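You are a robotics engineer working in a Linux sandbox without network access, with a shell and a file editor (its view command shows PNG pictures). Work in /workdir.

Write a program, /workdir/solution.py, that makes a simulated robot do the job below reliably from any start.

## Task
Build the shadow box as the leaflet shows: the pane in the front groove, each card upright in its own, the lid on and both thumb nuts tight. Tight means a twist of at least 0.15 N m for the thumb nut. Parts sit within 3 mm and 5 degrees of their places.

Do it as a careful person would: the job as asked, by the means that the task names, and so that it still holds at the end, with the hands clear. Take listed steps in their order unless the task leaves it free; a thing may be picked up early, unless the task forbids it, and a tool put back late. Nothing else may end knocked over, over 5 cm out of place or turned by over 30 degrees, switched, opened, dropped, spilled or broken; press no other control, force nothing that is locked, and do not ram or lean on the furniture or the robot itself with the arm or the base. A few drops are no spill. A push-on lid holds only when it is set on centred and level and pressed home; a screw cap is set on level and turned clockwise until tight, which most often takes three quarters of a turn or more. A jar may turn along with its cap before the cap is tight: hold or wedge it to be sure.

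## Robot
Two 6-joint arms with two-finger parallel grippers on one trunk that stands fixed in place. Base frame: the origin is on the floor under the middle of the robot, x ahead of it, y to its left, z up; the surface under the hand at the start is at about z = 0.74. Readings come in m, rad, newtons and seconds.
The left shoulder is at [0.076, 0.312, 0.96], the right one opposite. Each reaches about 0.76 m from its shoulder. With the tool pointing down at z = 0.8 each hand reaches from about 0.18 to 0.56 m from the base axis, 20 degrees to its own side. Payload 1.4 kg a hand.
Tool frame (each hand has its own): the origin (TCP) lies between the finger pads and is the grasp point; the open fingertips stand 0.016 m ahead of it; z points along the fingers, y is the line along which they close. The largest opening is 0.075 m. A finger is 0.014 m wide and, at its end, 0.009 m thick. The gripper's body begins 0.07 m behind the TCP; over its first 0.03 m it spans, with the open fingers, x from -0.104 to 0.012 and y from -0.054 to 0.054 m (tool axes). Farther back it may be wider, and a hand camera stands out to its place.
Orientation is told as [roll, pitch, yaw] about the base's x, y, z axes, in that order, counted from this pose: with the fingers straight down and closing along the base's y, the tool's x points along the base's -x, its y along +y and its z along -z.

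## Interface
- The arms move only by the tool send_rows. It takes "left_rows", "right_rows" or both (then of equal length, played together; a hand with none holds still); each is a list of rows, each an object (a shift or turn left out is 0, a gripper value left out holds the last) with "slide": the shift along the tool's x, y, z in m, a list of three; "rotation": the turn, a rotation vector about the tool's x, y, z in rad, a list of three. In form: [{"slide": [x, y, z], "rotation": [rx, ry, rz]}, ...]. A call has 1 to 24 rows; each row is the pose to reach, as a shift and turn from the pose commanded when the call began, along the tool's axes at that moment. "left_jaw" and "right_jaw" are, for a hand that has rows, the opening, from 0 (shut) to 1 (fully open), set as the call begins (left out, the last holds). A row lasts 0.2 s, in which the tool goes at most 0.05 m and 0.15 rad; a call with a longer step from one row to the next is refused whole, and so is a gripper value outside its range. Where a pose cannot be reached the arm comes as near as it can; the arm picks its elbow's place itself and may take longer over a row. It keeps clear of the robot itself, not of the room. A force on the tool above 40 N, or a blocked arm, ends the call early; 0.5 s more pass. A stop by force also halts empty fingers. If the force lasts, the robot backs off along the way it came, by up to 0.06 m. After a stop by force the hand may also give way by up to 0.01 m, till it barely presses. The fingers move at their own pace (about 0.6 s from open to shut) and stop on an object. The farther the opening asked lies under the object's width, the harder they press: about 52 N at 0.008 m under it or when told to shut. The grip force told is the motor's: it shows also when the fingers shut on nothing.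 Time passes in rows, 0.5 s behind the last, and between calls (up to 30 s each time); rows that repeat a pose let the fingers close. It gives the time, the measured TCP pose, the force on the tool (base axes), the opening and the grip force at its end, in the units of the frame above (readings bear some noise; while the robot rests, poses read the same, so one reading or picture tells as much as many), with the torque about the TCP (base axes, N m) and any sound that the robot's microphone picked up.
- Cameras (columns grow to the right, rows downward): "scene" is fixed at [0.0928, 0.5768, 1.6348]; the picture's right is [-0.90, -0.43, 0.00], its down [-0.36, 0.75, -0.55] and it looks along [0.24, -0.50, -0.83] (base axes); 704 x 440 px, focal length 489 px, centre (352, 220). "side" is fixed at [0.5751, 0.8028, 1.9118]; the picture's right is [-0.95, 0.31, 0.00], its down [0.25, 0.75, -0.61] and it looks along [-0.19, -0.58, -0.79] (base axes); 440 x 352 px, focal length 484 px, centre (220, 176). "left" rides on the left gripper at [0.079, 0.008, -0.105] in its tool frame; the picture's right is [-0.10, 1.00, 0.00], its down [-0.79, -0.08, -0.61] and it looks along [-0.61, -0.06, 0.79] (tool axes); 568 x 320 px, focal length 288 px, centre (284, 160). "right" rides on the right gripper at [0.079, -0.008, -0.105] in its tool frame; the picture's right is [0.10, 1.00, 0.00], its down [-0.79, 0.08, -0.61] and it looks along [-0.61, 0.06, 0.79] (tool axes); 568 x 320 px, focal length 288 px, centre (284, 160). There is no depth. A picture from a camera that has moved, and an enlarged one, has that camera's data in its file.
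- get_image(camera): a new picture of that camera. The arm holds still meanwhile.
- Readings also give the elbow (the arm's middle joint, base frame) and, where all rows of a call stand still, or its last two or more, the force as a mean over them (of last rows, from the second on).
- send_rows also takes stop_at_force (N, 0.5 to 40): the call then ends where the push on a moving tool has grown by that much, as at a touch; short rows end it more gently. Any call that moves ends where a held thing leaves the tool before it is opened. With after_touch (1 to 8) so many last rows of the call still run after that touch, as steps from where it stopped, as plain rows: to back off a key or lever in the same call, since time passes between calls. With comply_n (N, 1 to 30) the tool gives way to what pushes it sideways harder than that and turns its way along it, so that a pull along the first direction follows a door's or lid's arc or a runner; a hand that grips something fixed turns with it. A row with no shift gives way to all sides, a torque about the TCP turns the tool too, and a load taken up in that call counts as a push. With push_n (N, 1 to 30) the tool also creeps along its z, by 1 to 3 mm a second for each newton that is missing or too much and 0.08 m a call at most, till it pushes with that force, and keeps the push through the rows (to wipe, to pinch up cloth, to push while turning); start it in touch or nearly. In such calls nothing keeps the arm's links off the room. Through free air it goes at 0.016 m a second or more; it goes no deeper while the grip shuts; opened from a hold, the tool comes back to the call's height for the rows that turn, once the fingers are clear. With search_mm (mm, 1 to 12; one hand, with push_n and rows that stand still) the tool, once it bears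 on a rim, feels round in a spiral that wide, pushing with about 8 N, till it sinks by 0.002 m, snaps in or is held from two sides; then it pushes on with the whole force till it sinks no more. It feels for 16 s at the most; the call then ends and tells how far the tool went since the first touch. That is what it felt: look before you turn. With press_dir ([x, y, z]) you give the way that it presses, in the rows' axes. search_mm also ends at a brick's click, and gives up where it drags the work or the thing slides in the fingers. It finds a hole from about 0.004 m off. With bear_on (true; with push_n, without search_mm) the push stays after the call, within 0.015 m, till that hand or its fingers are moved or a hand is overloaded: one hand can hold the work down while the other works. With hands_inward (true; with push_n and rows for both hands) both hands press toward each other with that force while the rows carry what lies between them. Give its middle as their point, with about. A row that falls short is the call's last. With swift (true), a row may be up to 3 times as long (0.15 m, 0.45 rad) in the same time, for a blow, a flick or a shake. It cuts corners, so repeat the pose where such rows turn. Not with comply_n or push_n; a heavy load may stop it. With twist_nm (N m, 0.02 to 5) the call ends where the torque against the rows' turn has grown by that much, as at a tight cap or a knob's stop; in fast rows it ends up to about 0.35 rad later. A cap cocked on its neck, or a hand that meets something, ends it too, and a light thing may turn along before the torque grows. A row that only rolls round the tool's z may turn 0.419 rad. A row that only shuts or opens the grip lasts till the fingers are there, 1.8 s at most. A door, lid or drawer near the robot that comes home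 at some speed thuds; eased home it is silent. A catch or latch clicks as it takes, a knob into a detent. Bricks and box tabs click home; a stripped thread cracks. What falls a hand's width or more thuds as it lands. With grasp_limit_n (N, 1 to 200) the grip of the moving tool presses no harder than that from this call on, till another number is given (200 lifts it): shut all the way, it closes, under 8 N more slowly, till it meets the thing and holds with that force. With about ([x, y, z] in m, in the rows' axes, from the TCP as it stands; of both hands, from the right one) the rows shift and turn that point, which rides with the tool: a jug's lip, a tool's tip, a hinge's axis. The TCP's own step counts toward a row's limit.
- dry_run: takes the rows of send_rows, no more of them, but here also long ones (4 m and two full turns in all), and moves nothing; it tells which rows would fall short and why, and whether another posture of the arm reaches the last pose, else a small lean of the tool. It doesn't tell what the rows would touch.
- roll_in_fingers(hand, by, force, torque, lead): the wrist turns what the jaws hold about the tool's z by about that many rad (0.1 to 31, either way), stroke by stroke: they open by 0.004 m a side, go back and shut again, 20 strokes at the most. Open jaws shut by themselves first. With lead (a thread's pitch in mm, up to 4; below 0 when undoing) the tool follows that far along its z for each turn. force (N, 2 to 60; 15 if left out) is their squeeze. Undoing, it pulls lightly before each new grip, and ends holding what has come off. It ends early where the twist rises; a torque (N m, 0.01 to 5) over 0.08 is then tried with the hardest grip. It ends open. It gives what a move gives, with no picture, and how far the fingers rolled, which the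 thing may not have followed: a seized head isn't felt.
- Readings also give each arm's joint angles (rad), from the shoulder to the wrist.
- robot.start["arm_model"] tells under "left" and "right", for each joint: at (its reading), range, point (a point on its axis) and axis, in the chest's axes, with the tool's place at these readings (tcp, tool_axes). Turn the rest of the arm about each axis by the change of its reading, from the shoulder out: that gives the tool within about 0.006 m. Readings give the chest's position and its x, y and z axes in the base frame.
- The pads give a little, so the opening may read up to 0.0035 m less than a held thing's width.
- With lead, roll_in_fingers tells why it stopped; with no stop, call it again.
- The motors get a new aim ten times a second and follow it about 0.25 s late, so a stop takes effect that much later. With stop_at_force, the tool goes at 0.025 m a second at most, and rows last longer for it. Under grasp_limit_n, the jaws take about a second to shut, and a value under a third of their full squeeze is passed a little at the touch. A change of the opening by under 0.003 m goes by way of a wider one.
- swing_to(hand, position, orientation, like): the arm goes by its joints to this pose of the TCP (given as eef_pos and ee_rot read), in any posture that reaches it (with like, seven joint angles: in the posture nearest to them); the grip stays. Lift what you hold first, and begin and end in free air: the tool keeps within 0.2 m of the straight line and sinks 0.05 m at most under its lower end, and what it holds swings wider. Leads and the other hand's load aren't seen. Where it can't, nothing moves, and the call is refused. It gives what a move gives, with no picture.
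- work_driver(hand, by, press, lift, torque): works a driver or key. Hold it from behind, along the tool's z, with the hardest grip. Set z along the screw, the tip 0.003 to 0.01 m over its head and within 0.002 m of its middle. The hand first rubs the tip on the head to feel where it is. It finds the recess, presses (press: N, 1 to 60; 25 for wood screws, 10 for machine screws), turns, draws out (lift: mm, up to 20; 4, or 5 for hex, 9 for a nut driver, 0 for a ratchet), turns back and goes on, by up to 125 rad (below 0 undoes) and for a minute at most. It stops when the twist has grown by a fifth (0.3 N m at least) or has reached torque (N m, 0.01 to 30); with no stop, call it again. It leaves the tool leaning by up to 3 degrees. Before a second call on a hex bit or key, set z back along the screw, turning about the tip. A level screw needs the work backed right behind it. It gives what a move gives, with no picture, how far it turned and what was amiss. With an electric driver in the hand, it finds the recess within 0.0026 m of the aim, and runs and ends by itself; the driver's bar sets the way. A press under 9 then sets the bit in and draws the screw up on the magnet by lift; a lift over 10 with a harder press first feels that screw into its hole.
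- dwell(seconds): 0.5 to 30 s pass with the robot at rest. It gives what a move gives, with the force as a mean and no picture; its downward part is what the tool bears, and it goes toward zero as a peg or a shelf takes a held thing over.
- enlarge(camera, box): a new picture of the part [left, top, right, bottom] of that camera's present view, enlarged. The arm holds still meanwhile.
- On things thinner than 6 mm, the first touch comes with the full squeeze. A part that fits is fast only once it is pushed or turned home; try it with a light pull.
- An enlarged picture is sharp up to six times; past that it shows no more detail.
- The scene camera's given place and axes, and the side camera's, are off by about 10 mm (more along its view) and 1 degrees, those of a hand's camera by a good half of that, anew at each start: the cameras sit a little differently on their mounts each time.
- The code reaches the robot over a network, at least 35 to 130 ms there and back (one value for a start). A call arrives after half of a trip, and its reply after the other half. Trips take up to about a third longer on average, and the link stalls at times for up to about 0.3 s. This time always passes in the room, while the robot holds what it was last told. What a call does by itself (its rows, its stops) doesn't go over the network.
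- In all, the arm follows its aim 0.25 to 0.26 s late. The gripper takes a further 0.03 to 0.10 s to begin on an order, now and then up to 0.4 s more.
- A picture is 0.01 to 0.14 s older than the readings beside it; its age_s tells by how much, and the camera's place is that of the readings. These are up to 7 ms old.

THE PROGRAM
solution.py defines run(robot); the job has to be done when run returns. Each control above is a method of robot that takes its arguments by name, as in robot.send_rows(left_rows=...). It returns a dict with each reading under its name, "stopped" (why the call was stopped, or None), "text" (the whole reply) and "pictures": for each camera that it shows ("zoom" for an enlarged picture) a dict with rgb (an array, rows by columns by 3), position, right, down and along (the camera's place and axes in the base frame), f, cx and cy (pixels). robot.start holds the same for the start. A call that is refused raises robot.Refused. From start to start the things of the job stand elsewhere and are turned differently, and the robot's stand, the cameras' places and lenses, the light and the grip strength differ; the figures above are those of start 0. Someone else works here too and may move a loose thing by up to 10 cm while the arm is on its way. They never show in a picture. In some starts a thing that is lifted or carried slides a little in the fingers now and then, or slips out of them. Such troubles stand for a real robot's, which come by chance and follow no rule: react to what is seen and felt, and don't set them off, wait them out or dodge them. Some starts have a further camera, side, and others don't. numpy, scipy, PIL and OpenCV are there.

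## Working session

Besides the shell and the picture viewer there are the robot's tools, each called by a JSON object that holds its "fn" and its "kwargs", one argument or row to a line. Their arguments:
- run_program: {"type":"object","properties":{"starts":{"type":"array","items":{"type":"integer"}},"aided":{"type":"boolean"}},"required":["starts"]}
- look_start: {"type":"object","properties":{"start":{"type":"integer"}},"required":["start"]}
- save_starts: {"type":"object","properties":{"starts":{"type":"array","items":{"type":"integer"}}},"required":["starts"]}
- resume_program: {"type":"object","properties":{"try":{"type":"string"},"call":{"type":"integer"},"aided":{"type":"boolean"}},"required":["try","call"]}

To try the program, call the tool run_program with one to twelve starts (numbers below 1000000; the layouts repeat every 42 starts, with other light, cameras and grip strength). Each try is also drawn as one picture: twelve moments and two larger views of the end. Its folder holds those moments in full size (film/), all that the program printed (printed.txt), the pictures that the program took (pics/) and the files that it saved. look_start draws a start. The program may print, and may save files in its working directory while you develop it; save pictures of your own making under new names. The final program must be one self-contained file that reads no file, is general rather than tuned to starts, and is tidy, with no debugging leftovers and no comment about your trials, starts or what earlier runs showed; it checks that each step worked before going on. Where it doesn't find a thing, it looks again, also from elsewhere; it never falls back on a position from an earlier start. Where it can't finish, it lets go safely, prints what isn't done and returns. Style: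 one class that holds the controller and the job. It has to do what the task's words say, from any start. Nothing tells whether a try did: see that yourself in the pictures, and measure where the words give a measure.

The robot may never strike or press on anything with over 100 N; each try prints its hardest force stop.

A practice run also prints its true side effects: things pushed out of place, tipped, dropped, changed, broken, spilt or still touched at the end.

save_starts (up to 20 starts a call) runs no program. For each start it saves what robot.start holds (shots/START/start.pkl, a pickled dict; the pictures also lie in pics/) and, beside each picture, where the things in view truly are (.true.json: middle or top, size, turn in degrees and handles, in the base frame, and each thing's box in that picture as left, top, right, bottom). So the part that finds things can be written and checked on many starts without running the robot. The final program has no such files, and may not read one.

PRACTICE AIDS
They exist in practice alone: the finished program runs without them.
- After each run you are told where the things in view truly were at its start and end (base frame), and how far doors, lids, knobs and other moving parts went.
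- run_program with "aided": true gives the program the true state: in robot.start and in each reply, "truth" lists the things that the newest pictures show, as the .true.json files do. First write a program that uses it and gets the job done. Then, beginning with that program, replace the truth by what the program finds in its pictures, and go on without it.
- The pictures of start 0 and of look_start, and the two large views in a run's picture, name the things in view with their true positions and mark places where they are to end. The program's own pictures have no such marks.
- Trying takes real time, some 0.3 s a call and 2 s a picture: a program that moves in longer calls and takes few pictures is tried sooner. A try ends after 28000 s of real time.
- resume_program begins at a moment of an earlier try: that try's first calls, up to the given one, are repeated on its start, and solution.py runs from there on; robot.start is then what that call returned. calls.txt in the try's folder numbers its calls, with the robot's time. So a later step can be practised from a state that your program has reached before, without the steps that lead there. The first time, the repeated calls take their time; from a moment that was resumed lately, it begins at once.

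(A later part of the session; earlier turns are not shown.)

```bash
cd /workdir && cat src/g_motion.py
```

```text
# ---------------------------------------------------------------- the controller and the job

EASY, AMPLE = 0.12, 0.25
HOVER = 0.055
LIFT = shift(z=np.array([0, 0.032]))
UPRIGHT = np.array([30 * MM, 30 * MM, 3 * MM, 0.8 * DEG, 0.8 * DEG, 10 * DEG])
BETWEEN_HANDS = np.array([3 * MM] * 3 + [1 * DEG] * 3)
IN_FINGERS = np.array([6 * MM, 0.4 * MM, 6 * MM, 0.7 * DEG, 6 * DEG, 0.7 * DEG])
ON_SEAT = np.array([1.5 * MM, 1.5 * MM, 8 * MM, 1.5 * DEG, 3 * DEG, 1 * DEG])
ANY_WAY = np.array([20 * MM] * 3 + [5 * DEG] * 3)
# Where a hand looks over the table from: ahead, to its own side (m), its lean backward and its turn inward (degrees).
OVERVIEWS = ((0.2, 0.2, 7, 0), (0.36, 0.2, -3, 0), (0.28, 0.3, 0, 70), (0.3, 0.12, 0, -60), (0.2, 0.1, 3, 0))


class Stuck(Exception):
    """A step that cannot be done as things stand."""


class Slipped(Stuck):
    """A thing has left the fingers."""

    def __init__(self, hand, name):
        super().__init__(f'the {name} slipped out of the {hand} hand')
        self.hand, self.name = hand, name


class ShadowBoxBuilder:
    def __init__(self, robot):
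        self.robot = robot
        self.now = robot.start
        self.offsets = {hand: np.zeros(6) for hand in SIDE}
        self.aim = {hand: self.joints(hand) for hand in SIDE}
        self.sag = {hand: np.zeros(6) for hand in SIDE}
        self.gains = {name: white_balance(picture) for name, picture in robot.start['pictures'].items()}
        self.mount = {hand: inverse(self.tool(hand)) @ camera_pose(robot.start['pictures'][hand]) for hand in SIDE}
        self.things, self.homes, self.taken, self.done = {}, {}, {}, []
        self.table_edge = self.watched = self.mismatch = None
        self.room = [slab((-1, 2), (-2, 2), (0, TABLE)), slab((-0.2, 0.16), (-0.43, 0.43), (0, 0.865)),
                     slab((-0.2, 0.0), (-0.06, 0.06), (0, 2))]
        self.unseen = [slab((0, 2), (-2, 2), (0, 0.89)), slab((0.61, 2), (-2, 2), (0, 1.03)),
                       slab((-1, 2), (-2, -0.44), (0, 2))]

    # ------------------------------------------------------------ where things are

    def put(self, name, pose, on=None, shape=None):
        """Notes a thing's pose, and the thing or hand that it rides on."""
        shape = shape or (self.things[name].shape if name in self.things else SHAPES[name])
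        self.things[name] = SimpleNamespace(shape=shape, on=on, offset=step_pose(step_between(self.pose(on), pose)))

    def pose(self, name):
        if name is None:
            return SAME
        if name in SIDE:
            return self.tool(name)
        return self.pose(self.things[name].on) @ self.things[name].offset

    def family(self, name):
        """A thing and all that rides on it."""
        riders = [rider for other, thing in self.things.items() if thing.on == name for rider in self.family(other)]
        return riders if name in SIDE else [name] + riders

    def free_hands(self):
        return [hand for hand in SIDE if not self.family(hand)]

    def parts(self, name):
        back = inverse(self.pose(name))
        return [(self.things[part].shape, back @ self.pose(part)) for part in self.family(name)]

    def placed(self, without=()):
        return [(thing.shape, self.pose(name)) for name, thing in self.things.items() if name not in without]

    def fixtures(self):
        """Blocks round the table, the trunk, the wall and the leaflet."""
        blocks = self.room + self.unseen
        if 'leaflet' in self.things:
            board = self.pose('leaflet') @ turn(x=-20 * DEG)
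            blocks.append((board, np.array([-0.26, -0.01, 0]), np.array([0.26, 0.2, 0.29])))
        return blocks

    def obstacles(self, without=()):
        """Blocks round the fixtures (the table comes first) and the things, but for those named."""
        return self.fixtures() + blocks_of(self.placed([*without, 'leaflet']))

    # ------------------------------------------------------------ moving

    def joints(self, hand):
        return np.delete(self.now[hand + '_joint angles'], 2) + self.offsets[hand]

    def tool(self, hand):
        return link_poses(hand, self.joints(hand))[2]

    def opening(self, hand):
        return max(self.now[hand + '_grip_width'], 0.0)

    def arm(self, hand):
        return arm_parts(hand, self.joints(hand), self.opening(hand))

    def reach(self, hand, tools):
        """Joint angles for tool poses, and the room that the motors have left there."""
        joints, room = joints_for(hand, tools)
        motors = joints - self.offsets[hand]
        return joints, np.minimum(room + 0.05, np.minimum(motors - JOINT_LOW, JOINT_HIGH - motors).min(-1))

    def space(self, hand, opening=None, without=(), also=()):
        """A function that tells the clearance of this arm and its load at given joint angles."""
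        blocks = self.obstacles([*without, *self.family(hand)]) + list(also)
        blocks += padded(blocks_of(self.arm(OTHER[hand])))
        opening, load = self.opening(hand) if opening is None else opening, self.parts(hand)
        return lambda joints: clearance(arm_balls(hand, joints, opening, load), blocks)

    def play(self, hand, path, opening=None, **options):
        """Commands the arm along motor angles, one row for each. False if it was stopped."""
        motors = within_range(path)
        if opening is not None:
            options[hand + '_jaw'] = float(np.clip(opening / WIDEST, 0, 1))
        for first in range(0, len(motors), 24):
            origin = link_poses(hand, self.aim[hand])[2]
            steps = [step_between(origin, pose) for pose in link_poses(hand, motors[first:first + 24])[2]]
            options[hand + '_rows'] = [{'slide': s[:3].tolist(), 'rotation': s[3:].tolist()} for s in steps]
            try:
                self.now = self.robot.send_rows(**options)
            except self.robot.Refused:
                return False
            self.aim[hand] = motors[first:first + 24][-1]
            stopped = self.now['stopped'] or 'out of reach' in self.now['text']
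            if stopped or 'push_n' in options:
                self.aim[hand] = self.joints(hand) - self.offsets[hand]
            if self.family(hand) and ('left the tool' in self.now['text'] or self.opening(hand) < 0.7 * MM):
                name = self.family(hand)[0]
                self.put(name, self.pose(name))
                raise Slipped(hand, name)
            if stopped:
                return False
        self.sag[hand] += 0.35 * (self.aim[hand] + self.offsets[hand] - self.joints(hand) - self.sag[hand])
        return True

    def paced(self, hand, path, step):
        """Motor angles that take the soft arm along a dense path in joint space, in rows no longer than the step."""
        path = path - self.offsets[hand] + self.sag[hand]
        path = within_range(path + np.linspace(1, 0, len(path))[:, None] ** 2 * (self.aim[hand] - path[0]))
        tools = link_poses(hand, path)[2]
        moves = inverse(tools[:-1]) @ tools[1:]
        lengths = np.maximum(np.linalg.norm(moves[:, :3, 3], axis=1) / step,
                             Rotation.from_matrix(moves[:, :3, :3]).magnitude() / min(0.125, 5 * step))
        way = np.r_[0, np.cumsum(lengths + 1e-9)]
        marks = np.linspace(0, way[-1], 1 + int(np.ceil(way[-1])))[1:]
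        return np.array([np.interp(marks, way, column) for column in path.T]).T

    def slide(self, hand, goal, step=0.015, **options):
        """Moves the tool straight to the goal."""
        path = joints_for(hand, along(self.tool(hand), goal, np.linspace(0, 1, 30)))[0]
        return self.play(hand, self.paced(hand, path, step), **options)

    def settle(self, hand, goal, within=1.5 * MM):
        """Corrects the aim till the soft arm rests at the goal."""
        for _ in range(4):
            distance, angle = gap(self.tool(hand), goal)
            if distance < within and angle < 7 * within:
                break
            if not self.slide(hand, goal):
                return False
        return True

    def route(self, hand, joints, opening=None, wanted=0.03):
        """A dense way through joint space to these angles, and whether it is free."""
        space = self.space(hand, max(opening or 0, self.opening(hand)))
        corners = find_route(self.joints(hand), joints, space, wanted)
        path = np.vstack([joint_line(a, b, 0.004) for a, b in zip(corners, corners[1:])])
        room = space(path)
        return path, room.min() > min(room[0], room[-1], 0.012) - 0.003

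    def travel(self, hand, goal, opening=None, step=0.035):
        """Takes the arm through free space to the tool pose. Where it is stopped, it backs off and gives a wider berth."""
        joints, room = self.reach(hand, goal)
        for wanted in (0.03, 0.055, 0.08) if room > -0.05 else ():
            path = self.route(hand, joints, opening, wanted)[0]
            if self.play(hand, self.paced(hand, path, step), opening) or gap(self.tool(hand), goal)[0] < 0.02:
                return True
            back = path[joint_way(path, self.joints(hand)).argmin()::-1][:15]
            if len(back) < 4 or not self.play(hand, self.paced(hand, back, 0.015)):
                self.rise(hand, 0.03)
        return False

    def raised(self, hand, tool, height):
        """The tool pose lifted straight up, as far toward that height as the arm reaches."""
        goals = shift(z=np.linspace(0, height, 25)) @ tool
        room = self.reach(hand, goals)[1]
        return goals[np.flatnonzero(room >= min(0.06, room[0]))[-1]]

    def rise(self, hand, height, **options):
        return self.slide(hand, self.raised(hand, self.tool(hand), height), **options)

    def feel_down(self, hand):
        """Bears down on a rim and feels round till what is held sinks in."""
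        self.play(hand, [self.aim[hand]] * 6, push_n=8, search_mm=4, press_dir=(-self.tool(hand)[2, :3]).tolist())

    def set_jaws(self, hand, opening, **options):
        self.play(hand, [self.aim[hand]] * 3, opening, **options)

    def keep_out(self, hand, postures):
        """Blocks round the arm and its load at these joint angles."""
        parts = [part for joints in postures for part in arm_parts(hand, joints, 0.04)]
        parts += [(shape, tool @ offset) for tool in link_poses(hand, postures)[2] for shape, offset in self.parts(hand)]
        return padded([(pose, shape.low, shape.high) for shape, pose in parts])

    def park(self, hand, keep_out=()):
        """Draws the arm back to its own side, as clear of these blocks as can be."""
        postures = PARKS + self.offsets[hand]
        free = np.minimum(self.space(hand, WIDEST, also=keep_out)(postures), 0.05)
        room = np.minimum(self.reach(hand, link_poses(hand, postures)[2])[1], 0.1)
        best = np.argmax(free + 0.3 * room - 0.02 * joint_way(postures, self.joints(hand)))
        self.travel(hand, link_poses(hand, postures[best])[2], None if self.family(hand) else WIDEST)

    def make_way(self, hand, tools):
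        """Parks the other arm if it is near the way that this one has to take through these tool poses."""
        other, stops = OTHER[hand], np.vstack([self.joints(hand), joints_for(hand, np.array(tools))[0]])
        keep_out = self.keep_out(hand, np.vstack([joint_line(a, b, 0.07)[1:] for a, b in zip(stops, stops[1:])]))
        if clearance(arm_balls(other, self.joints(other), WIDEST), keep_out) < 0.025:
            self.park(other, keep_out)
```

```bash
cd /workdir && cat src/h_sight.py src/i_plan.py
```

```text
    # ------------------------------------------------------------ seeing

    def lens(self, hand):
        """The hand's camera in the tool's frame."""
        return make_lens(self.robot.start['pictures'][hand], self.mount[hand])

    def framed(self, hand, tools, marks):
        """For each pose of the open hand, the share of the marks that its camera shows past the fingers."""
        lens, points = self.lens(hand), apply(inverse(tools), marks).reshape(-1, 3)
        shown = in_frame(lens, project(lens, points))
        for shape, pose in [(ARM[2][1], SAME), *fingers(WIDEST)]:
            shown &= ~hidden_by(shape, pose, lens.pose[:3, 3], points)
        return shown.reshape(len(tools), -1).mean(1)

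    def look(self, hand, around=None):
        """A view from the hand's camera, enlarged to just show the points, if any are given."""
        lens, scale = self.lens(hand), 1.0
        pose, size = self.tool(hand) @ lens.pose, lens.size
        if around is not None:
            pixels = np.clip(project(lens, apply(inverse(self.tool(hand)), around)), 0, size)
            scale = max(((np.ptp(pixels, axis=0) + 24) / size).max(), 0.2)
        if scale > 0.85:
            reply = self.robot.get_image(camera=hand)
        else:
            corner = np.clip((pixels.min(0) + pixels.max(0) - size * scale) / 2, 0, size * (1 - scale))
            reply = self.robot.enlarge(camera=hand, box=np.r_[corner, corner + size * scale].tolist())
        view = make_view(*reply['pictures'].values(), pose, self.gains[hand])
        view.hand, view.motors, view.opening = hand, self.joints(hand) - self.offsets[hand], self.opening(hand)
        view.arms = [self.arm(hand)[2]] + self.arm(hand)[-2:] + self.arm(OTHER[hand])
        view.blockers = view.arms
        return view

    def corners(self, *names):
        return np.vstack([apply(self.pose(name), np.vstack(self.things[name].shape.solids)) for name in names])

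    def find(self, name, views, guesses, sigma=UPRIGHT, tries=3, parts=None):
        """The best fit of a thing and its riders to the views, begun at the likeliest of the guesses."""
        parts = parts or self.parts(name)
        parts = [part for part in parts if part[0].opaque] or parts
        for view in views:
            view.blockers = view.arms + [(TRUNK, SAME)] + self.placed(self.family(name))
        starts = likely_poses(views, parts, guesses, tries) if len(guesses) > tries and parts[0][0].opaque else guesses
        if not len(starts):
            return fit([], parts, guesses[0], sigma)
        pixel = np.median([np.linalg.norm(starts[0][:3, 3] - view.pose[:3, 3]) / view.f for view in views])
        first = np.clip((20 if sigma is ANY_WAY else 8) * MM / pixel, 6, 24)
        reaches = (*np.geomspace(first, 4, 3 + (first > 12)).round(), 3, 2)
        return best_of(fit(views, parts, start, sigma, reaches, level(start) if sigma is UPRIGHT else start)
                       for start in starts)

    def viewpoints(self, hand, target, also=(), wanted=0.04):
        """Free and reachable poses from which the hand's camera sees the point just past the fingers."""
        low, high = (0, 12 * DEG, 0.24, -90 * DEG, -22 * DEG), (360 * DEG, 68 * DEG, 0.54, 90 * DEG, 22 * DEG)
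        bearing, slant, distance, roll, pan = np.random.default_rng(0).uniform(low, high, (40000, 5)).T
        sight = turn(z=bearing + np.pi / 2) @ turn(x=np.pi - slant)
        cameras = shift(*target) @ sight @ shift(z=-distance) @ turn(z=roll) @ turn(x=-14 * DEG, y=pan)
        tools = cameras @ inverse(self.mount[hand])
        joints, room = self.reach(hand, tools)
        good = np.flatnonzero((room > 0.1) & (tools[:, 2, 2] < -0.4) & (joints[:, 1] > -1.0))
        free = self.space(hand, WIDEST, also=also)(joints[good])
        good = good[free >= min(wanted, np.sort(free)[-30:].min(initial=wanted).clip(0.02))][:1200]
        odd = np.square(pan / (22 * DEG)) + 3 * np.maximum(tools[:, 2, 2] + 0.7, 0) + np.maximum(abs(joints[:, 0] - 0.3) - 1, 0)
        return SimpleNamespace(tools=tools[good], joints=joints[good], sight=sight[good, :3, 2],
                               distance=distance[good], odd=odd[good])

    def look_from(self, hand, tool, around=None):
        self.travel(hand, tool, None if self.family(hand) else WIDEST)
        self.play(hand, [self.aim[hand]])
        return self.look(hand, around)

    def overview(self, hand, place):
        x, y, lean, inward = place
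        return self.look_from(hand, standing(x, -y * SIDE[hand], inward * DEG * SIDE[hand], 1.0) @ DOWN @ turn(y=lean * DEG))

    def table_poses(self, step=8 * MM, turns=np.arange(0, 360, 10) * DEG):
        return standing(*grid(np.arange(0.14, 0.66, step), np.arange(-0.54, 0.38, step), turns).T)

    def poses_near(self, pose, radius, step, turns):
        x, y, yaw = grid(*[np.arange(-radius, radius + step / 2, step)] * 2, turns).T
        return shift(x, y) @ pose @ turn(z=yaw)

    # ------------------------------------------------------------ calibration and survey

    def calibrate_mount(self, hand, views):
        """Finds how the camera sits on the hand from where it shows the open fingers."""
        own = [SimpleNamespace(**{**vars(view), 'pose': self.mount[hand], 'blockers': [(ARM[2][1], SAME)]})
               for view in views if view.hand == hand]
        parts = fingers(own[0].opening)
        start = likely_poses(own, parts, shift(*grid(*[np.arange(-15, 16, 2) * MM] * 3).T), 1)[0]
        found = fit(own, parts, start, [10 * MM] * 3 + [0.15 * DEG] * 3, (14, 9, 6, 4, 4), SAME)
        if found.share < 0.3:
            raise Stuck(f'the {hand} camera does not show the fingers')
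        self.mount[hand] = inverse(found.pose) @ self.mount[hand]

    def aim_views(self, views):
        """Gives views the camera poses that follow from the calibration."""
        for view in views:
            joints = view.motors + self.offsets[view.hand]
            view.pose = link_poses(view.hand, joints)[2] @ self.mount[view.hand]
            view.arms = view.arms[3:]
            own = arm_parts(view.hand, joints, view.opening)
            view.arms = [own[2]] + own[-2:] + view.arms

    def calibrate_joints(self, views, radius):
        """Finds each joint's offset, and the box, such that all views agree on where the box stands."""
        box, corners = self.pose('box'), grid((-0.089, 0.089), (-0.056, 0.056), (0, BOX_TOP * MM))
        guesses = self.poses_near(box, radius, radius / 8, np.arange(-8, 9, 4) * DEG)
        fits = [(view, best_of([self.find('box', [view], guesses, ANY_WAY, 2), self.find('box', [view], [box], ANY_WAY)]))
                for view in views]
        seen = [(view, project(view, apply(found.pose, corners))) for view, found in fits
                if found.share > 0.42 and found.count > 60]
        prior = np.r_[np.tile([0.8, 0.6, 0.6, 1.6, 1.5, 2.5], 2) * DEG, np.tile([0.6 * MM] * 3 + [0.25 * DEG] * 3, 2)]

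        def unpack(x):
            offsets, mounts = (x[:24] * prior).reshape(2, 2, 6)
            return (dict(zip(SIDE, offsets)), {hand: self.mount[hand] @ step_pose(m) for hand, m in zip(SIDE, mounts)},
                    box @ standing(x[24] * MM, x[25] * MM, x[26] * DEG, 0))

        def misses(x):
            offsets, mounts, pose = unpack(x)
            errors = []
            for view, pixels in seen:
                camera = link_poses(view.hand, view.motors + offsets[view.hand])[2] @ mounts[view.hand]
                errors.append(project(SimpleNamespace(pose=camera, f=view.f, centre=view.centre),
                                      apply(pose, corners)) - pixels)
            return np.reshape(errors, (-1, 16))

        x, weights = np.zeros(27), np.ones(len(seen))
        for scale in (8, 4, 2, 1.5):
            x = least_squares(lambda y: np.r_[(misses(y) * weights[:, None]).ravel(), y[:24], y[24:] / 50], x).x
            errors = np.sqrt(np.mean(misses(x) ** 2, axis=1))
            weights = 1 / (1 + (errors / scale) ** 2)
        self.offsets, self.mount, box = unpack(x)
        self.put('box', box)
        self.aim_views(views)
        return [view for (view, _), error in zip(seen, errors) if error < 2]

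    def find_box(self, views):
        """A first idea of where the box stands, before the arms are calibrated."""
        parts = [(SHAPES['box'], SAME), (SHAPES['studs'], SAME)]
        best = (0, None)
        for guess in likely_poses(views, parts[:1], self.table_poses(12 * MM, np.arange(0, 360, 15) * DEG), 6):
            near = self.poses_near(guess, 0.04, 8 * MM, np.arange(-10, 11, 5) * DEG)
            fits = [self.find('box', [view], near, ANY_WAY, 1, parts) for view in views]
            found = max(fits, key=lambda f: f.count * f.share ** 2)
            if found.share > 0.45:
                best = max(best, (sum(f.count * f.share ** 2 for f in fits), found.pose), key=lambda pair: pair[0])
        if best[1] is not None:
            self.put('box', level(best[1]))
            self.put('studs', self.pose('box'), 'box')

    def calibrate(self):
        """Looks at the box from many postures of each arm. Gives the views."""
        views = [self.overview(hand, OVERVIEWS[0]) for hand in SIDE]
        for place in OVERVIEWS[1:]:
            views += [self.overview(hand, place) for hand in SIDE]
            for hand in SIDE:
                self.calibrate_mount(hand, views)
            self.aim_views(views)
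            self.find_box(views)
            if 'box' in self.things:
                break
        else:
            raise Stuck('the box was not found')
        for _ in range(3):
            for hand in SIDE:
                self.park(OTHER[hand])
                options = self.viewpoints(hand, apply(self.pose('box'), [0, 0, 0.07]))
                plain = np.argsort(options.odd + 10 * np.maximum(options.distance - 0.46, 0))[:250]
                features = np.c_[options.joints * [1, 1, 1, 1, 1.5, 0.6], options.sight][plain]
                for index in sorted(plain[spread_out(features, 6)[1:]], key=lambda k: options.joints[k, 5]):
                    views.append(self.look_from(hand, options.tools[index]))
            self.calibrate_joints(views, 0.048)
            agreeing = [view.hand for view in self.calibrate_joints(views, 0.008)]
            if min(agreeing.count(hand) for hand in SIDE) >= 4:
                return views
        raise Stuck('the arms could not be calibrated on the box')

    def mat_edge(self, views, strips):
        """The index of the last of these rows of points that lies on the mat."""
        mat, seen = np.zeros(len(strips)), np.full(len(strips), 3.0)
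        for view in views:
            pixels = project(view, strips)
            sight = in_frame(view, pixels) * (1 - sample(covered(view, view.arms + self.placed()), pixels))
            mat += (likeness(MAT, sample(view.image, pixels)) * sight).sum(1)
            seen += sight.sum(1)
        return np.argmax(np.cumsum(mat / seen - 0.25))

    def find_room(self, views):
        """Finds the table's near edge, the wall beyond the mat's right edge, and the leaflet."""
        xs, ys = np.arange(0.28, 0.05, -0.01), np.arange(-0.38, -0.8, -0.01)
        across = grid(xs, np.arange(-0.35, 0.25, 0.02), (TABLE,)).reshape(len(xs), -1, 3)
        lengthwise = grid(np.arange(0.25, 0.56, 0.02), ys, (TABLE,)).reshape(-1, len(ys), 3).swapaxes(0, 1)
        self.table_edge = xs[self.mat_edge(views, across)]
        self.unseen = [slab((-1, 2), (-2, min(ys[self.mat_edge(views, lengthwise)] - 0.01, -0.435)), (0, 2))]
        guesses = grid(np.arange(0.54, 0.8, 0.008), np.arange(-0.35, 0.3, 0.015), np.arange(-105, -74, 3) * DEG)
        for view in views:
            view.blockers = view.arms + self.placed()
        leaflet = likely_poses(views, [(SHAPES['leaflet'], SAME)], standing(*guesses.T), 1)
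        if leaflet:
            self.put('leaflet', leaflet[0])
        else:
            self.unseen.append(slab((0.68, 2), (-2, 2), (0, 1.03)))

    def seek(self, name, views):
        """Seeks a thing on the table, clear of the others: round its last place if it had one, else everywhere."""
        step, new = (4 if name in NUTS else 8) * MM, name not in self.things
        if new:
            shape, sheets = SHAPES[name.split()[-1]], HOLDERS.get(name, ())
            parts = [(shape, SAME)] + [(SHAPES[sheet], slot) for sheet, slot in zip(sheets, IN_SLOTS)]
            guesses = self.table_poses(step, np.arange(0, TURNS.get(name, 360), 9) * DEG)
        else:
            parts, turns = self.parts(name), np.arange(-63, 64, 9) * (name not in NUTS)
            guesses = self.poses_near(level(self.pose(name)), 0.136, step, np.unique(turns) * DEG)
        taken, middle = blocks_of(self.placed(self.family(name))), np.array([[0, 0, 0.003, 0.013]])
        found = self.find(name, views, guesses[clearance(moved_balls(guesses, middle), taken) > 0], parts=parts)
        alone = best_of(self.find(name, [view], [found.pose], BETWEEN_HANDS, parts=parts) for view in views)
        if not trusted(alone) or colour_score(views, parts, found.pose[None])[0] < 0.2:
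            return False
        if new or gap(found.pose, self.pose(name))[0] > 0.025:
            self.homes[name] = level(found.pose)
        self.put(name, found.pose, shape=parts[0][0])
        for sheet, slot in zip(HOLDERS.get(name, ()) * new, IN_SLOTS):
            self.put(sheet, found.pose @ slot, name)
        return True

    def refind(self, name, views):
        """The best fit of a thing that stands on the table, near where it is thought to be."""
        found = self.find(name, views, [self.pose(name)])
        if found.share < 0.45:
            near = self.poses_near(self.pose(name), 40 * MM, 4 * MM, np.arange(-9, 10, 3) * DEG * (name not in NUTS))
            return clearly_better(found, self.find(name, views, near, tries=2))
        return found

    def locate(self, name, views):
        """Corrects the pose of a thing that stands on the table. False if the views do not show it."""
        found = self.refind(name, views)
        if trusted(found):
            self.put(name, found.pose)
        return trusted(found) or self.seek(name, views)

    def hunt(self, name):
        """Looks for a thing that has left its place, from one overview after another."""
        views = []
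        for place in OVERVIEWS:
            views += [self.overview(hand, place) for hand in self.free_hands()]
            if self.seek(name, views):
                return
        raise Stuck(f'the {name} was not found again')

    def survey(self):
        """Calibrates the arms and finds everything."""
        views, missing = self.calibrate(), [*HOLDERS, 'lid', *NUTS]
        fresh = views[:4]
        for place in (*OVERVIEWS[2:], None):
            missing = [name for name in missing if not self.seek(name, views if name in NUTS else fresh)]
            if not missing:
                return self.find_room(views)
            if place:
                views += [self.overview(hand, place) for hand in SIDE]
                fresh += views[-2:]
        raise Stuck('not found: ' + ', '.join(missing))

    # ------------------------------------------------------------ planning

    def ease(self, hand, poses, moves, grips):
        """For each pose of a thing and each grip, the least room that the arm has, and leaves the other, in these moves."""
        tools = [(poses @ move)[..., None, :, :] @ grips for move in moves]
        wrist = tools[-1][..., :2, :] @ inverse(WRIST_TO_TCP)[:, 3]
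        apart = np.linalg.norm(wrist - shoulder(OTHER[hand])[:2, 3], axis=-1)
        return np.min([np.clip(2.5 * (apart - 0.27), 0.04, AMPLE), *(self.reach(hand, tool)[1] for tool in tools)], axis=0)

    def pick_merits(self, hand, name):
        """How well each grip suits for taking the thing when its turn has come, the box aside."""
        kind, pose = KINDS[name], self.pose(name)
        tools, trunk = pose @ kind.grips, self.room[1:2]
        joints = joints_for(hand, tools)[0]
        balls, as_read = (arm_balls(hand, angles, kind.opening) for angles in (joints, joints - self.offsets[hand]))
        things = blocks_of(self.placed(['leaflet', *self.family('box'), *STEPS[:STEPS.index(name) + 1]]))
        merits = np.min([self.ease(hand, pose, LIFT, kind.grips), 20 * clearance(balls, things),
                         10 * clearance(balls, self.fixtures()[2:]) - 0.04, 8 * clearance(as_read, trunk) + 0.05,
                         12 * clearance(as_read[:, -2 * len(FINGER_BALLS[1]):], trunk) - 0.09], axis=0)
        eyes = (shift(z=HOVER) @ tools @ self.mount[hand])[:, :3, 3]
        return merits + 0.05 * in_sight(eyes, pose[None, :3, 3], trunk)

    def merits(self, hand, name, boxes, picks):
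        """For each pose of the box, seat and grip: how well the hand can bring the thing to that seat."""
        kind, usable = KINDS[name], np.flatnonzero(picks > 0.02)
        balls = arm_balls(hand, joints_for(hand, self.pose(name) @ kind.grips[usable])[0], kind.opening)
        balls = balls[:, (balls[..., 2] - balls[..., 3] < TABLE + STUD_TOP * MM + 0.02).any(0)]
        apart = np.array([clearance(balls, [(box, *BOX_BOUNDS)]) for box in boxes])
        taking = np.minimum(picks[usable], 20 * apart + 0.05)
        seats = boxes[:, None] @ kind.seats
        if name in NUTS:
            by_tilt = self.ease(hand, seats, kind.moves, kind.grips[:len(NUT_TILTS)])
            placing = np.minimum(by_tilt, by_tilt[..., :1])[..., usable % len(NUT_TILTS)]
        else:
            placing = self.ease(hand, seats, kind.moves, kind.grips[usable])
        merits = np.full((len(boxes), len(kind.seats), len(picks)), -1.0, np.float32)
        merits[..., usable] = np.minimum(placing, taking[:, None]) - kind.awkward[usable]
        return merits

    def options(self, name):
        """For each hand, seat and grip: how well the thing can be brought to its place as things stand."""
        return np.array([self.merits(hand, name, self.pose('box')[None], self.pick_merits(hand, name))[0] for hand in SIDE])

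    def choose(self, name, failures):
        """The best hand and grip for a thing, and the seats open to it. A nut leaves the other one a stud that suits."""
        table, seats = self.options(name), KINDS[name].seats
        if name in NUTS:
            ends = seats[:, 0, 3] > 0
            if name == NUTS[0]:
                second = self.options(NUTS[1])
                end = max((False, True), key=lambda e: min(table[:, ends == e].max(), second[:, ends != e].max() + 0.02))
            else:
                end = self.things[NUTS[0]].offset[0, 3] < 0
            table, seats = table[:, ends == end], seats[ends == end]
        if table.max() < -0.05:
            raise Stuck(f'the {name} or its place is out of reach')
        for hand, grip in failures:
            table[list(SIDE).index(hand), :, [gap(grip, other)[1] < 0.1 for other in KINDS[name].grips]] -= 0.08
        hand, _, grip = np.unravel_index(table.argmax(), table.shape)
        return list(SIDE)[hand], KINDS[name].grips[grip], seats

    def box_merits(self, boxes):
        """How well all that is still to be done can be done with the box at these poses."""
        tasks = {}
        for name in STEPS[len(self.done):]:
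            picks = {hand: self.pick_merits(hand, name) for hand in SIDE}
            short = max(EASY + 0.05 - max(map(np.max, picks.values())), 0)
            best = np.max([self.merits(hand, name, boxes, picks[hand] + short).max(2) for hand in SIDE], axis=0)
            tasks[name] = best.reshape(len(boxes), 2, -1).max(2)
        nuts = [tasks.pop(name) for name in NUTS if name in tasks]
        merits = [task.max(1) for task in tasks.values()] + [np.minimum(nuts[0], nuts[-1][:, ::-1]).max(1)]
        return 0.8 * np.min(merits, axis=0) + 0.2 * np.mean(merits, axis=0)

    def holder_merits(self, name, poses):
        """How well the farthest sheet can be lifted from the holder at these poses."""
        sheet = [sheet for sheet in HOLDERS[name] if self.things[sheet].on == name][-1]
        kind, places = KINDS[sheet], poses @ self.things[sheet].offset
        return np.max([(self.ease(hand, places, LIFT, kind.grips) - kind.awkward).max(1) for hand in SIDE], axis=0) + 0.05

    def plan_shove(self, name, targets, merits_of):
        """The hand, grip and target with which sliding a thing over the table gains the most; None if it gains nothing."""
        kind, start, blocks = KINDS[name], level(self.pose(name)), self.obstacles(self.family(name))[1:]
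        points = np.vstack([apply(offset, shape.points) for shape, offset in self.parts(name)])
        outline = np.c_[points[spread_out(points * [1, 1, 0.2], 150)], np.zeros(150)]
        margin = min(12 * MM, clearance(moved_balls(start, outline), blocks) - 2 * MM)
        there = moved_balls(targets, outline)
        targets = targets[(clearance(there, blocks) > margin) & (there[..., 0].min(1) > self.table_edge - 0.01)]
        effort = np.linalg.norm(targets[:, :3, 3] - start[:3, 3], axis=1) + 0.06 * abs(wrap(yaw_of(targets) - yaw_of(start)))
        gains = merits_of(targets) - merits_of(start[None]) - 0.15 * effort
        for index in np.argsort(-gains)[:(gains > 0.01).sum()]:
            way = along(start, targets[index], np.linspace(0, 1, 12))
            if clearance(moved_balls(way, outline), blocks).min() < margin:
                continue
            options = []
            for hand in self.free_hands():
                merits = np.minimum(self.ease(hand, way, LIFT[:1], kind.grips).min(0),
                                    self.ease(hand, start, LIFT, kind.grips)) - kind.awkward
                for grip in np.argsort(-merits)[:min((merits > 0.03).sum(), 6)]:
                    joints = joints_for(hand, way @ kind.grips[grip])[0]
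                    if abs(np.diff(joints, axis=0)).max() < 0.5 and clearance(arm_balls(hand, joints, kind.opening), blocks).min() > 0.01:
                        options.append((merits[grip], hand, grip))
            if options:
                _, hand, grip = max(options)
                return hand, kind.grips[grip], targets[index]
        return None

    def plan_box(self):
        if not self.done and self.box_merits(self.pose('box')[None])[0] < EASY:
            places = grid(np.arange(0.26, 0.47, 0.02), np.arange(-0.18, 0.11, 0.02), np.arange(0, 360, 15) * DEG)
            return self.plan_shove('box', standing(*places.T), self.box_merits)
        return None

    def plan_holder(self, name):
        if self.family(name)[1:] and self.holder_merits(name, self.pose(name)[None])[0] < (0.03 if self.done else EASY):
            targets = self.poses_near(self.homes[name], 0.044, 5.5 * MM, np.linspace(-25, 25, 11) * DEG)
            targets = targets[np.linalg.norm(targets[:, :3, 3] - self.homes[name][:3, 3], axis=1) < 44.5 * MM]
            return self.plan_shove(name, targets, lambda poses: self.holder_merits(name, poses))
        return None
```

```bash
cd /workdir && cat src/j_job.py
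```

```text
    # ------------------------------------------------------------ taking and placing

    def approach(self, hand, name, grip):
        tool = self.pose(name) @ grip
        self.make_way(hand, [self.raised(hand, tool, 0.13), tool])
        return self.travel(hand, self.raised(hand, tool, HOVER), KINDS[name].opening)

    def grasp(self, hand, name, grip):
        """Looks at the thing from just above it, and grips it. False if the hand does not hold it then."""
        kind, stand, expected = KINDS[name], self.things[name].on or name, self.pose(name)
        if not self.approach(hand, name, grip):
            return False
        if not self.locate(stand, [self.look(hand)]):
            self.hunt(stand)
            if not (close(expected, self.pose(name)) and self.approach(hand, name, grip)):
                return False
        if not close(expected, self.pose(name)):
            return False
        goal = self.pose(name) @ grip
        self.settle(hand, shift(z=0.024) @ goal, 4 * MM)
        if self.slide(hand, goal, stop_at_force=12) and self.settle(hand, goal, 2 * MM):
            self.set_jaws(hand, 0)
            if kind.widths[0] < self.opening(hand) < kind.widths[1]:
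                off = step_between(self.tool(hand), goal) * [1, 0, 1, 0, 1, 0]
                self.put(name, self.tool(hand) @ step_pose(off) @ inverse(grip), hand)
                self.taken[hand] = SimpleNamespace(pose=self.pose(name), offset=self.things[name].offset)
                return True
            self.set_jaws(hand, kind.opening)
        self.rise(hand, HOVER)
        return False

    def release(self, hand, name, pose, on=None):
        """Lets go of the thing, which then lies at this pose, and lifts the hand off."""
        self.put(name, pose, on)
        self.set_jaws(hand, 16 * MM if name in SHEETS else KINDS[name].opening)
        self.rise(hand, 0.06)

    def shove(self, name, plan):
        """Slides the box or a holder over the table to where the plan wants it."""
        hand, grip, target = plan
        self.make_way(hand, [self.pose(name) @ grip, target @ grip])
        if not self.grasp(hand, name, grip):
            return
        lift = shift(z=12 * MM * (name == 'box'))
        self.slide(hand, lift @ self.tool(hand), 0.006)
        self.slide(hand, lift @ target @ grip, 0.008)
        self.settle(hand, lift @ target @ grip, 3 * MM)
        self.slide(hand, inverse(lift) @ self.tool(hand), 0.006)
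        self.release(hand, name, level(self.pose(name)))
        if not self.locate(name, [self.look(hand)]):
            self.hunt(name)

    def arrange(self):
        """Brings the far sheets and the box within easy reach."""
        for _ in range(4):
            plans = 0
            for name in (*HOLDERS, 'box'):
                plan = self.plan_box() if name == 'box' else self.plan_holder(name)
                if plan:
                    self.shove(name, plan)
                    plans += 1
            if not plans:
                return

    def best_seat(self, hand, name, seats):
        """The one of the seats that the hand reaches best as it holds the thing; at a nut it has to stand upright too."""
        grips = [inverse(self.things[name].offset)]
        if name in NUTS:
            grips.append(turn(z=yaw_of(grips[0] @ DOWN)) @ ON_NUT)
        rooms = [self.reach(hand, self.pose('box') @ seats @ move @ grip)[1] for move in KINDS[name].moves for grip in grips]
        return seats[np.min(rooms, axis=0).argmax()]

    def watch(self, hand, name, seat, anew=False):
        """Sends the other hand to where its camera shows the box and the thing (anew: not where it is)."""
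        other, tool = OTHER[hand], self.tool(hand)
        self.watched = self.mismatch = None
        marks = [apply(self.pose(part), sparse(self.things[part].shape.points, 16)) for part in (name, 'box')]
        lowest = joints_for(hand, self.over(name, seat, 0) if self.family(hand) else tool)[0]
        options = self.viewpoints(other, np.mean(marks, axis=(0, 1)), self.keep_out(hand, lowest[None]), 0.025)
        eyes = (options.tools @ self.mount[other])[:, :3, 3]
        seen = (in_sight(eyes, marks[0], blocks_of(self.arm(hand))) * self.framed(other, options.tools, marks[0])
                + in_sight(eyes, marks[1], blocks_of(arm_parts(hand, lowest, 0.02)) + self.room[1:2])
                * self.framed(other, options.tools, marks[1]))
        plain = in_sight(marks[0].mean(0) + 0.6 * options.sight, marks[0], self.fixtures()[-1:])
        facing = np.minimum(abs(options.sight @ tool[:3, :2]), (0, 0.6) if name in SHEETS else (0.55, 0.35)).sum(1)
        way = joint_way(options.joints, self.joints(other))
        merits = (1.5 * seen + facing + 0.75 * plain * (name in ('snow', 'pane')) - 2 * abs(options.distance - 0.33)
                  - 0.3 * (way + options.odd) - anew * (way < 0.1))
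        while np.isfinite(merits).any():
            best = merits.argmax()
            if self.route(other, options.joints[best], WIDEST)[1] and self.travel(other, options.tools[best], WIDEST):
                break
            merits[joint_way(options.joints, options.joints[best]) < 0.12] = -np.inf
        self.play(other, [self.aim[other]])

    def watched_box(self, view):
        """The box as the watching hand sees it, or as it saw it before more of it got hidden; None if it does not."""
        found, before = self.refind('box', [view]), self.watched
        if before and before.count > 1.4 * found.count and found.share > 0.2 and gap(before.pose, found.pose)[0] < 8 * MM:
            return before
        return found if trusted(found) else None

    def observe(self, hand, name):
        """Measures the box for this hand. Gives the views that show it, this hand's first, set to agree on it."""
        far, near = self.look(OTHER[hand], self.corners('box', name)), self.look(hand)
        self.watched = self.watched_box(far)
        guess, sigma = self.watched.pose if self.watched else self.pose('box'), BETWEEN_HANDS
        if self.watched and self.mismatch is not None:
            guess, sigma = self.mismatch @ guess, BETWEEN_HANDS / 3
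        near.box = self.find('box', [near], [guess], sigma)
        seen = trusted(near.box)
        if not seen:
            near.box = fit([], [], guess, sigma)
        self.put('box', near.box.pose)
        if not self.watched:
            return [near] * seen
        mismatch = near.box.pose @ inverse(self.watched.pose)
        if seen:
            self.mismatch = mismatch
        far.pose, far.box = mismatch @ far.pose, SimpleNamespace(pose=near.box.pose, firm=self.watched.firm)
        return [near, far]

    def gauge(self, hand, views):
        """The tool pose that the held thing seems to have in the views, however it has slid in the fingers."""
        tool, offset = self.tool(hand), self.things[self.family(hand)[0]].offset
        as_taken = tool @ self.taken[hand].offset @ inverse(offset)
        held = self.find(hand, views, [tool, as_taken][:1 + (gap(tool, as_taken)[0] > 3 * MM)], IN_FINGERS)
        if held.share < 0.4:
            x, z, angle = grid((-0.018, -0.006, 0.006, 0.018), (-0.005, 0.005, 0.015), np.arange(-24, 25, 8) * DEG).T
            return clearly_better(held, self.find(hand, views, tool @ shift(x, 0, z) @ turn(y=angle), IN_FINGERS, 6))
        return held

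    def align(self, hand, name):
        """Measures the box, and how the hand holds the thing. False if either is not seen."""
        views = self.observe(hand, name)
        held = views and self.gauge(hand, views)
        if not held or not trusted(held):
            return False
        box, tool = self.pose('box'), held.pose
        if len(views) == 2:
            near, far = views
            box, tool = reconcile((near.box, fit([near], self.parts(hand), tool, IN_FINGERS, (3, 2))),
                                  (far.box, fit([far], self.parts(hand), tool, BETWEEN_HANDS, (6, 4, 3, 2))))
        self.put('box', box)
        self.put(name, tool @ self.things[name].offset, hand)
        return True

    def misfit(self, name, seat):
        """How far the thing's lower corners are off its seat: sideways at most, and above it at least and at most."""
        shape = self.things[name].shape
        corners = grid(*zip(shape.low[:2], shape.high[:2]), (0,)) * (name not in NUTS)
        off = apply(inverse(self.pose('box') @ seat) @ self.pose(name), corners) - corners
        return SimpleNamespace(aside=np.hypot(off[:, 0], off[:, 1]).max(), low=off[:, 2].min(), high=off[:, 2].max())

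    def inspect(self, hand, name, seat, heights):
        """Measures how a thing that was let go sits in the box, given the heights (mm) at which it may be."""
        views = self.observe(hand, name)
        if views:
            fits = [self.find(name, views, [self.pose('box') @ seat @ shift(z=height * MM)], ON_SEAT) for height in heights]
            found = max(fits, key=lambda one: one.share + 0.06 * (one is fits[0]))
            if trusted(found):
                self.put(name, found.pose, 'box')
                return self.misfit(name, seat)
        return None

    def seated(self, hand, name, seat, heights):
        """Whether the thing is seen to sit on its seat; the other hand looks from elsewhere before it says no."""
        for anew in (False, True):
            if anew:
                self.watch(hand, name, seat, anew)
            off = self.inspect(hand, name, seat, heights)
            self.put(name, self.pose('box') @ seat, 'box')
            if off and off.aside < 3 * MM and off.high < 2.5 * MM:
                return True
        return False

    def over(self, name, seat, height):
        """The tool pose that holds the thing so many mm above its seat."""
        return self.pose('box') @ seat @ shift(z=height * MM) @ inverse(self.things[name].offset)

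    def fetch(self, name):
        """Picks the thing up. Gives the hand and the seats that are open to it."""
        failures = []
        for _ in range(6):
            self.arrange()
            hand, grip, seats = self.choose(name, failures)
            if self.grasp(hand, name, grip):
                self.rise(hand, 0.13)
                return hand, seats
            failures.append((hand, grip))
        raise Stuck(f'the {name} could not be picked up')

    def centre(self, hand, name, seat, height, leeway):
        """Brings the held thing to that height (mm) straight above its seat. False if that cannot be seen to be so."""
        for attempt in range(7):
            box = self.pose('box')
            if not self.align(hand, name) or not close(box, self.pose('box')):
                return False
            off = self.misfit(name, seat)
            if off.aside < (leeway + 0.15 * attempt) * MM and off.high < (height + 4) * MM:
                return True
            self.slide(hand, self.over(name, seat, height), 0.006, stop_at_force=12)
            self.settle(hand, self.over(name, seat, height), MM)
        return False

    def lower(self, hand, name, seat, height):
        return self.slide(hand, self.over(name, seat, height), 0.005, stop_at_force=12)

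    def set_down(self, name, lowering):
        """Fetches the thing and tries to lower it into place, backing off and looking anew after each miss."""
        hand, seats = self.fetch(name)
        clear = KINDS[name].moves[-1][2, 3]
        for attempt in range(6):
            seat = self.best_seat(hand, name, seats)
            hover = self.raised(hand, self.over(name, seat, clear / MM), 0.012)
            self.make_way(hand, [hover])
            if not self.travel(hand, hover, step=0.025):
                continue
            self.watch(hand, name, seat, attempt % 2 == 1)
            if lowering(hand, name, seat):
                return hand, seat
            self.rise(hand, max(clear - self.misfit(name, seat).low, 0.005), step=0.008)
            if not self.locate('box', [self.look(OTHER[hand])]):
                self.hunt('box')
        raise Stuck(f'the {name} does not go into its place')

    # ------------------------------------------------------------ the steps of the leaflet

    def lower_sheet(self, hand, name, seat):
        if not self.centre(hand, name, seat, 105, 2.0):
            return False
        for height in (88, 55):
            if not (self.lower(hand, name, seat, height) and self.align(hand, name)):
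                return False
            off = self.misfit(name, seat)
            if off.aside > 4.5 * MM or off.low > (height + 8) * MM:
                return False
        return self.lower(hand, name, seat, SHEET_DROP)

    def press_home(self, hand, name, grip):
        """Presses on a sheet's top with the shut fingers. True if it is felt to be down in its groove."""
        def tips_above(tool):
            return apply(inverse(self.pose(name)) @ tool, FINGERS[1].solids[0])[:, 2].min() - SHEET_HIGH * MM

        for _ in range(2):
            tool = self.pose(name) @ grip
            self.set_jaws(hand, 0)
            self.slide(hand, shift(z=-tips_above(tool) - 3 * MM) @ tool, 0.005, stop_at_force=10)
            height = tips_above(self.tool(hand))
            self.release(hand, name, self.pose(name), 'box')
            if height < 2.5 * MM:
                return True
        return False

    def insert(self, name):
        """Slides a sheet down its groove."""
        hand, seat = self.set_down(name, self.lower_sheet)
        grip = inverse(self.things[name].offset)
        self.release(hand, name, self.pose('box') @ seat, 'box')
        if not (self.seated(hand, name, seat, (0, 6, 12, 18)) or self.press_home(hand, name, grip)):
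            raise Stuck(f'the {name} does not sit in its groove')
        self.put(name, self.pose(name), 'box', SEATED[name])

    def lower_lid(self, hand, name, seat):
        if not self.centre(hand, name, seat, 21, 1.2):
            return False
        self.lower(hand, name, seat, 0)
        held = self.gauge(hand, [self.look(hand)])
        if trusted(held):
            self.put(name, held.pose @ self.things[name].offset, hand)
        return trusted(held) and self.misfit(name, seat).high < 11 * MM

    def put_lid_on(self, name):
        hand, seat = self.set_down(name, self.lower_lid)
        self.lower(hand, name, seat, -1)
        self.release(hand, name, self.pose('box') @ seat, 'box')
        if not self.seated(hand, name, seat, (0, 6)):
            raise Stuck('the lid does not lie on the box')

    def lower_nut(self, hand, name, seat):
        """Sets the nut on the stud, feeling for its tip if need be."""
        if not self.centre(hand, name, seat, 13, 1.2):
            return False
        self.lower(hand, name, seat, THREAD_START - 3)
        for feel in (False, True):
            if feel:
                self.feel_down(hand)
            if not self.align(hand, name):
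                return False
            off = self.misfit(name, seat)
            if off.aside < 2 * MM and off.low < (THREAD_START + 1.5) * MM:
                return True
        return False

    def plan_stroke(self, hand, seat):
        """The seat, turned to the middle of the angles through which the hand can turn the nut, and half their range."""
        angles = self.angle_on(hand, seat) + np.arange(-60, 61) * 0.05
        joints, room = self.reach(hand, self.round_stud(seat, angles))
        merits = np.minimum(room / 0.1, self.space(hand, NUT_JAWS, self.family('box'))(joints) / 0.02)
        best = 50 + merits[50:71].argmax()
        blocked = np.flatnonzero(merits < min(1, merits[best] - 0.2))
        low, high = blocked[blocked < best].max(initial=0) + 1, blocked[blocked > best].min(initial=120) - 1
        return seat @ turn(z=angles[(low + high) // 2]), min(high - low, 50) * 0.025

    def round_stud(self, seat, angles):
        return self.pose('box') @ seat @ turn(z=angles) @ ON_NUT

    def angle_on(self, hand, seat):
        return yaw_of(inverse(self.pose('box') @ seat) @ self.tool(hand) @ DOWN)

    def roll(self, hand, seat, end, **options):
        """Turns the hand about the stud to that angle. Gives the angle turned, and whether it was stopped."""
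        start = self.angle_on(hand, seat)
        path = joints_for(hand, self.round_stud(seat, np.linspace(start, end, 60)))[0]
        stopped = not self.play(hand, self.paced(hand, path, 0.025), **options)
        return start - self.angle_on(hand, seat), stopped

    def regrip(self, hand, name, seat, angle):
        """Lets go of the nut on its stud, turns the hand back to that angle and grips the nut again."""
        self.set_jaws(hand, NUT_JAWS)
        self.roll(hand, seat, angle)
        self.locate('box', [self.look(hand)])
        self.settle(hand, self.round_stud(seat, angle), 2 * MM)
        self.set_jaws(hand, 0)
        if not KINDS[name].widths[0] < self.opening(hand) < KINDS[name].widths[1]:
            raise Slipped(hand, name)

    def tighten(self, hand, seat, start):
        """Turns the gripped nut slowly, bearing down so that the box stays put. True if the twist is reached."""
        path = joints_for(hand, self.round_stud(seat, start - np.r_[np.zeros(6), np.arange(1, 19) * 0.03]))[0]
        self.play(hand, path - path[0] + self.aim[hand], push_n=15, twist_nm=0.42)
        return 'torque' in (self.now['stopped'] or '')

    def screw_on(self, name):
        """Sets a nut on its stud and turns it down stroke by stroke till it is tight."""
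        hand, seat = self.set_down(name, self.lower_nut)
        seat = seat @ turn(z=self.angle_on(hand, seat))
        self.park(OTHER[hand], self.keep_out(hand, joints_for(hand, self.round_stud(seat, np.linspace(-1.5, 1.5, 5)))[0]))
        stud = self.pose('box') @ seat
        self.slide(hand, stud @ turn(z=-0.6) @ inverse(stud) @ self.tool(hand))
        total, stopped = 0.6, False
        while total < 9 * 2 * np.pi:
            height = max(THREAD_START * MM - total / (2 * np.pi) * PITCH, 0)
            self.put(name, self.pose('box') @ seat @ shift(z=height), 'box')
            seat, half = self.plan_stroke(hand, seat)
            self.regrip(hand, name, seat, half)
            if stopped and self.tighten(hand, seat, half):
                break
            turned, stopped = self.roll(hand, seat, -half, twist_nm=0.2)
            total += max(turned, 0.5)
        else:
            raise Stuck(f'the {name} does not get tight')
        self.release(hand, name, self.pose('box') @ seat, 'box')
        self.watch(hand, name, seat)
        if not self.seated(hand, name, seat, (0, 5)):
            raise Stuck(f'the {name} is stuck above the lid')

    def recover(self, hand, name):
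        """Finds a thing that has slipped out of the hand: a sheet back in its slot, anything else on the table."""
        self.release(hand, name, level(self.pose(name)))
        if name not in SHEETS:
            return self.hunt(name)
        holder = next(holder for holder, sheets in HOLDERS.items() if name in sheets)
        self.put(name, self.pose(holder) @ IN_SLOTS[HOLDERS[holder].index(name)], holder)
        options = self.viewpoints(hand, apply(self.pose(name), [0, 0, 0.06]))
        view = self.look_from(hand, options.tools[np.argmin(options.odd + 3 * options.distance)])
        if not (self.locate(holder, [view]) and trusted(self.find(name, [view], [self.pose(name)], ON_SEAT))):
            raise Stuck(f'the {name} has fallen')

    def carry_out(self, name):
        """Does one step of the leaflet, anew if something slips out of a hand."""
        step = self.insert if name in SHEETS else self.screw_on if name in NUTS else self.put_lid_on
        for _ in range(4):
            try:
                return step(name)
            except Slipped as slip:
                self.recover(slip.hand, slip.name)
        raise Stuck(f'the {name} keeps slipping')

    def put_back(self, hand):
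        """Sets down what the hand holds where it was taken from."""
        name = self.family(hand)[0]
        place = self.taken[hand].pose @ inverse(self.things[name].offset)
        hover = self.raised(hand, place, 0.035)
        self.rise(hand, 0.1)
        self.make_way(hand, [hover])
        if self.travel(hand, hover):
            self.settle(hand, hover)
            if not self.slide(hand, place, 0.005, stop_at_force=8):
                self.feel_down(hand)
        else:
            self.slide(hand, shift(z=place[2, 3] - self.tool(hand)[2, 3]) @ self.tool(hand), 0.005, stop_at_force=8)
        self.release(hand, name, self.pose(name))

    def build(self):
        troubles = (Stuck, self.robot.Refused)
        try:
            self.survey()
            for name in STEPS[len(self.done):]:
                self.carry_out(name)
                self.done.append(name)
        except troubles as trouble:
            print(f'Stopped: {trouble}. Not done: {", ".join(STEPS[len(self.done):])}.')
        for hand in SIDE:
            with suppress(*troubles):
                if self.family(hand):
                    self.put_back(hand)
                self.park(hand)
```

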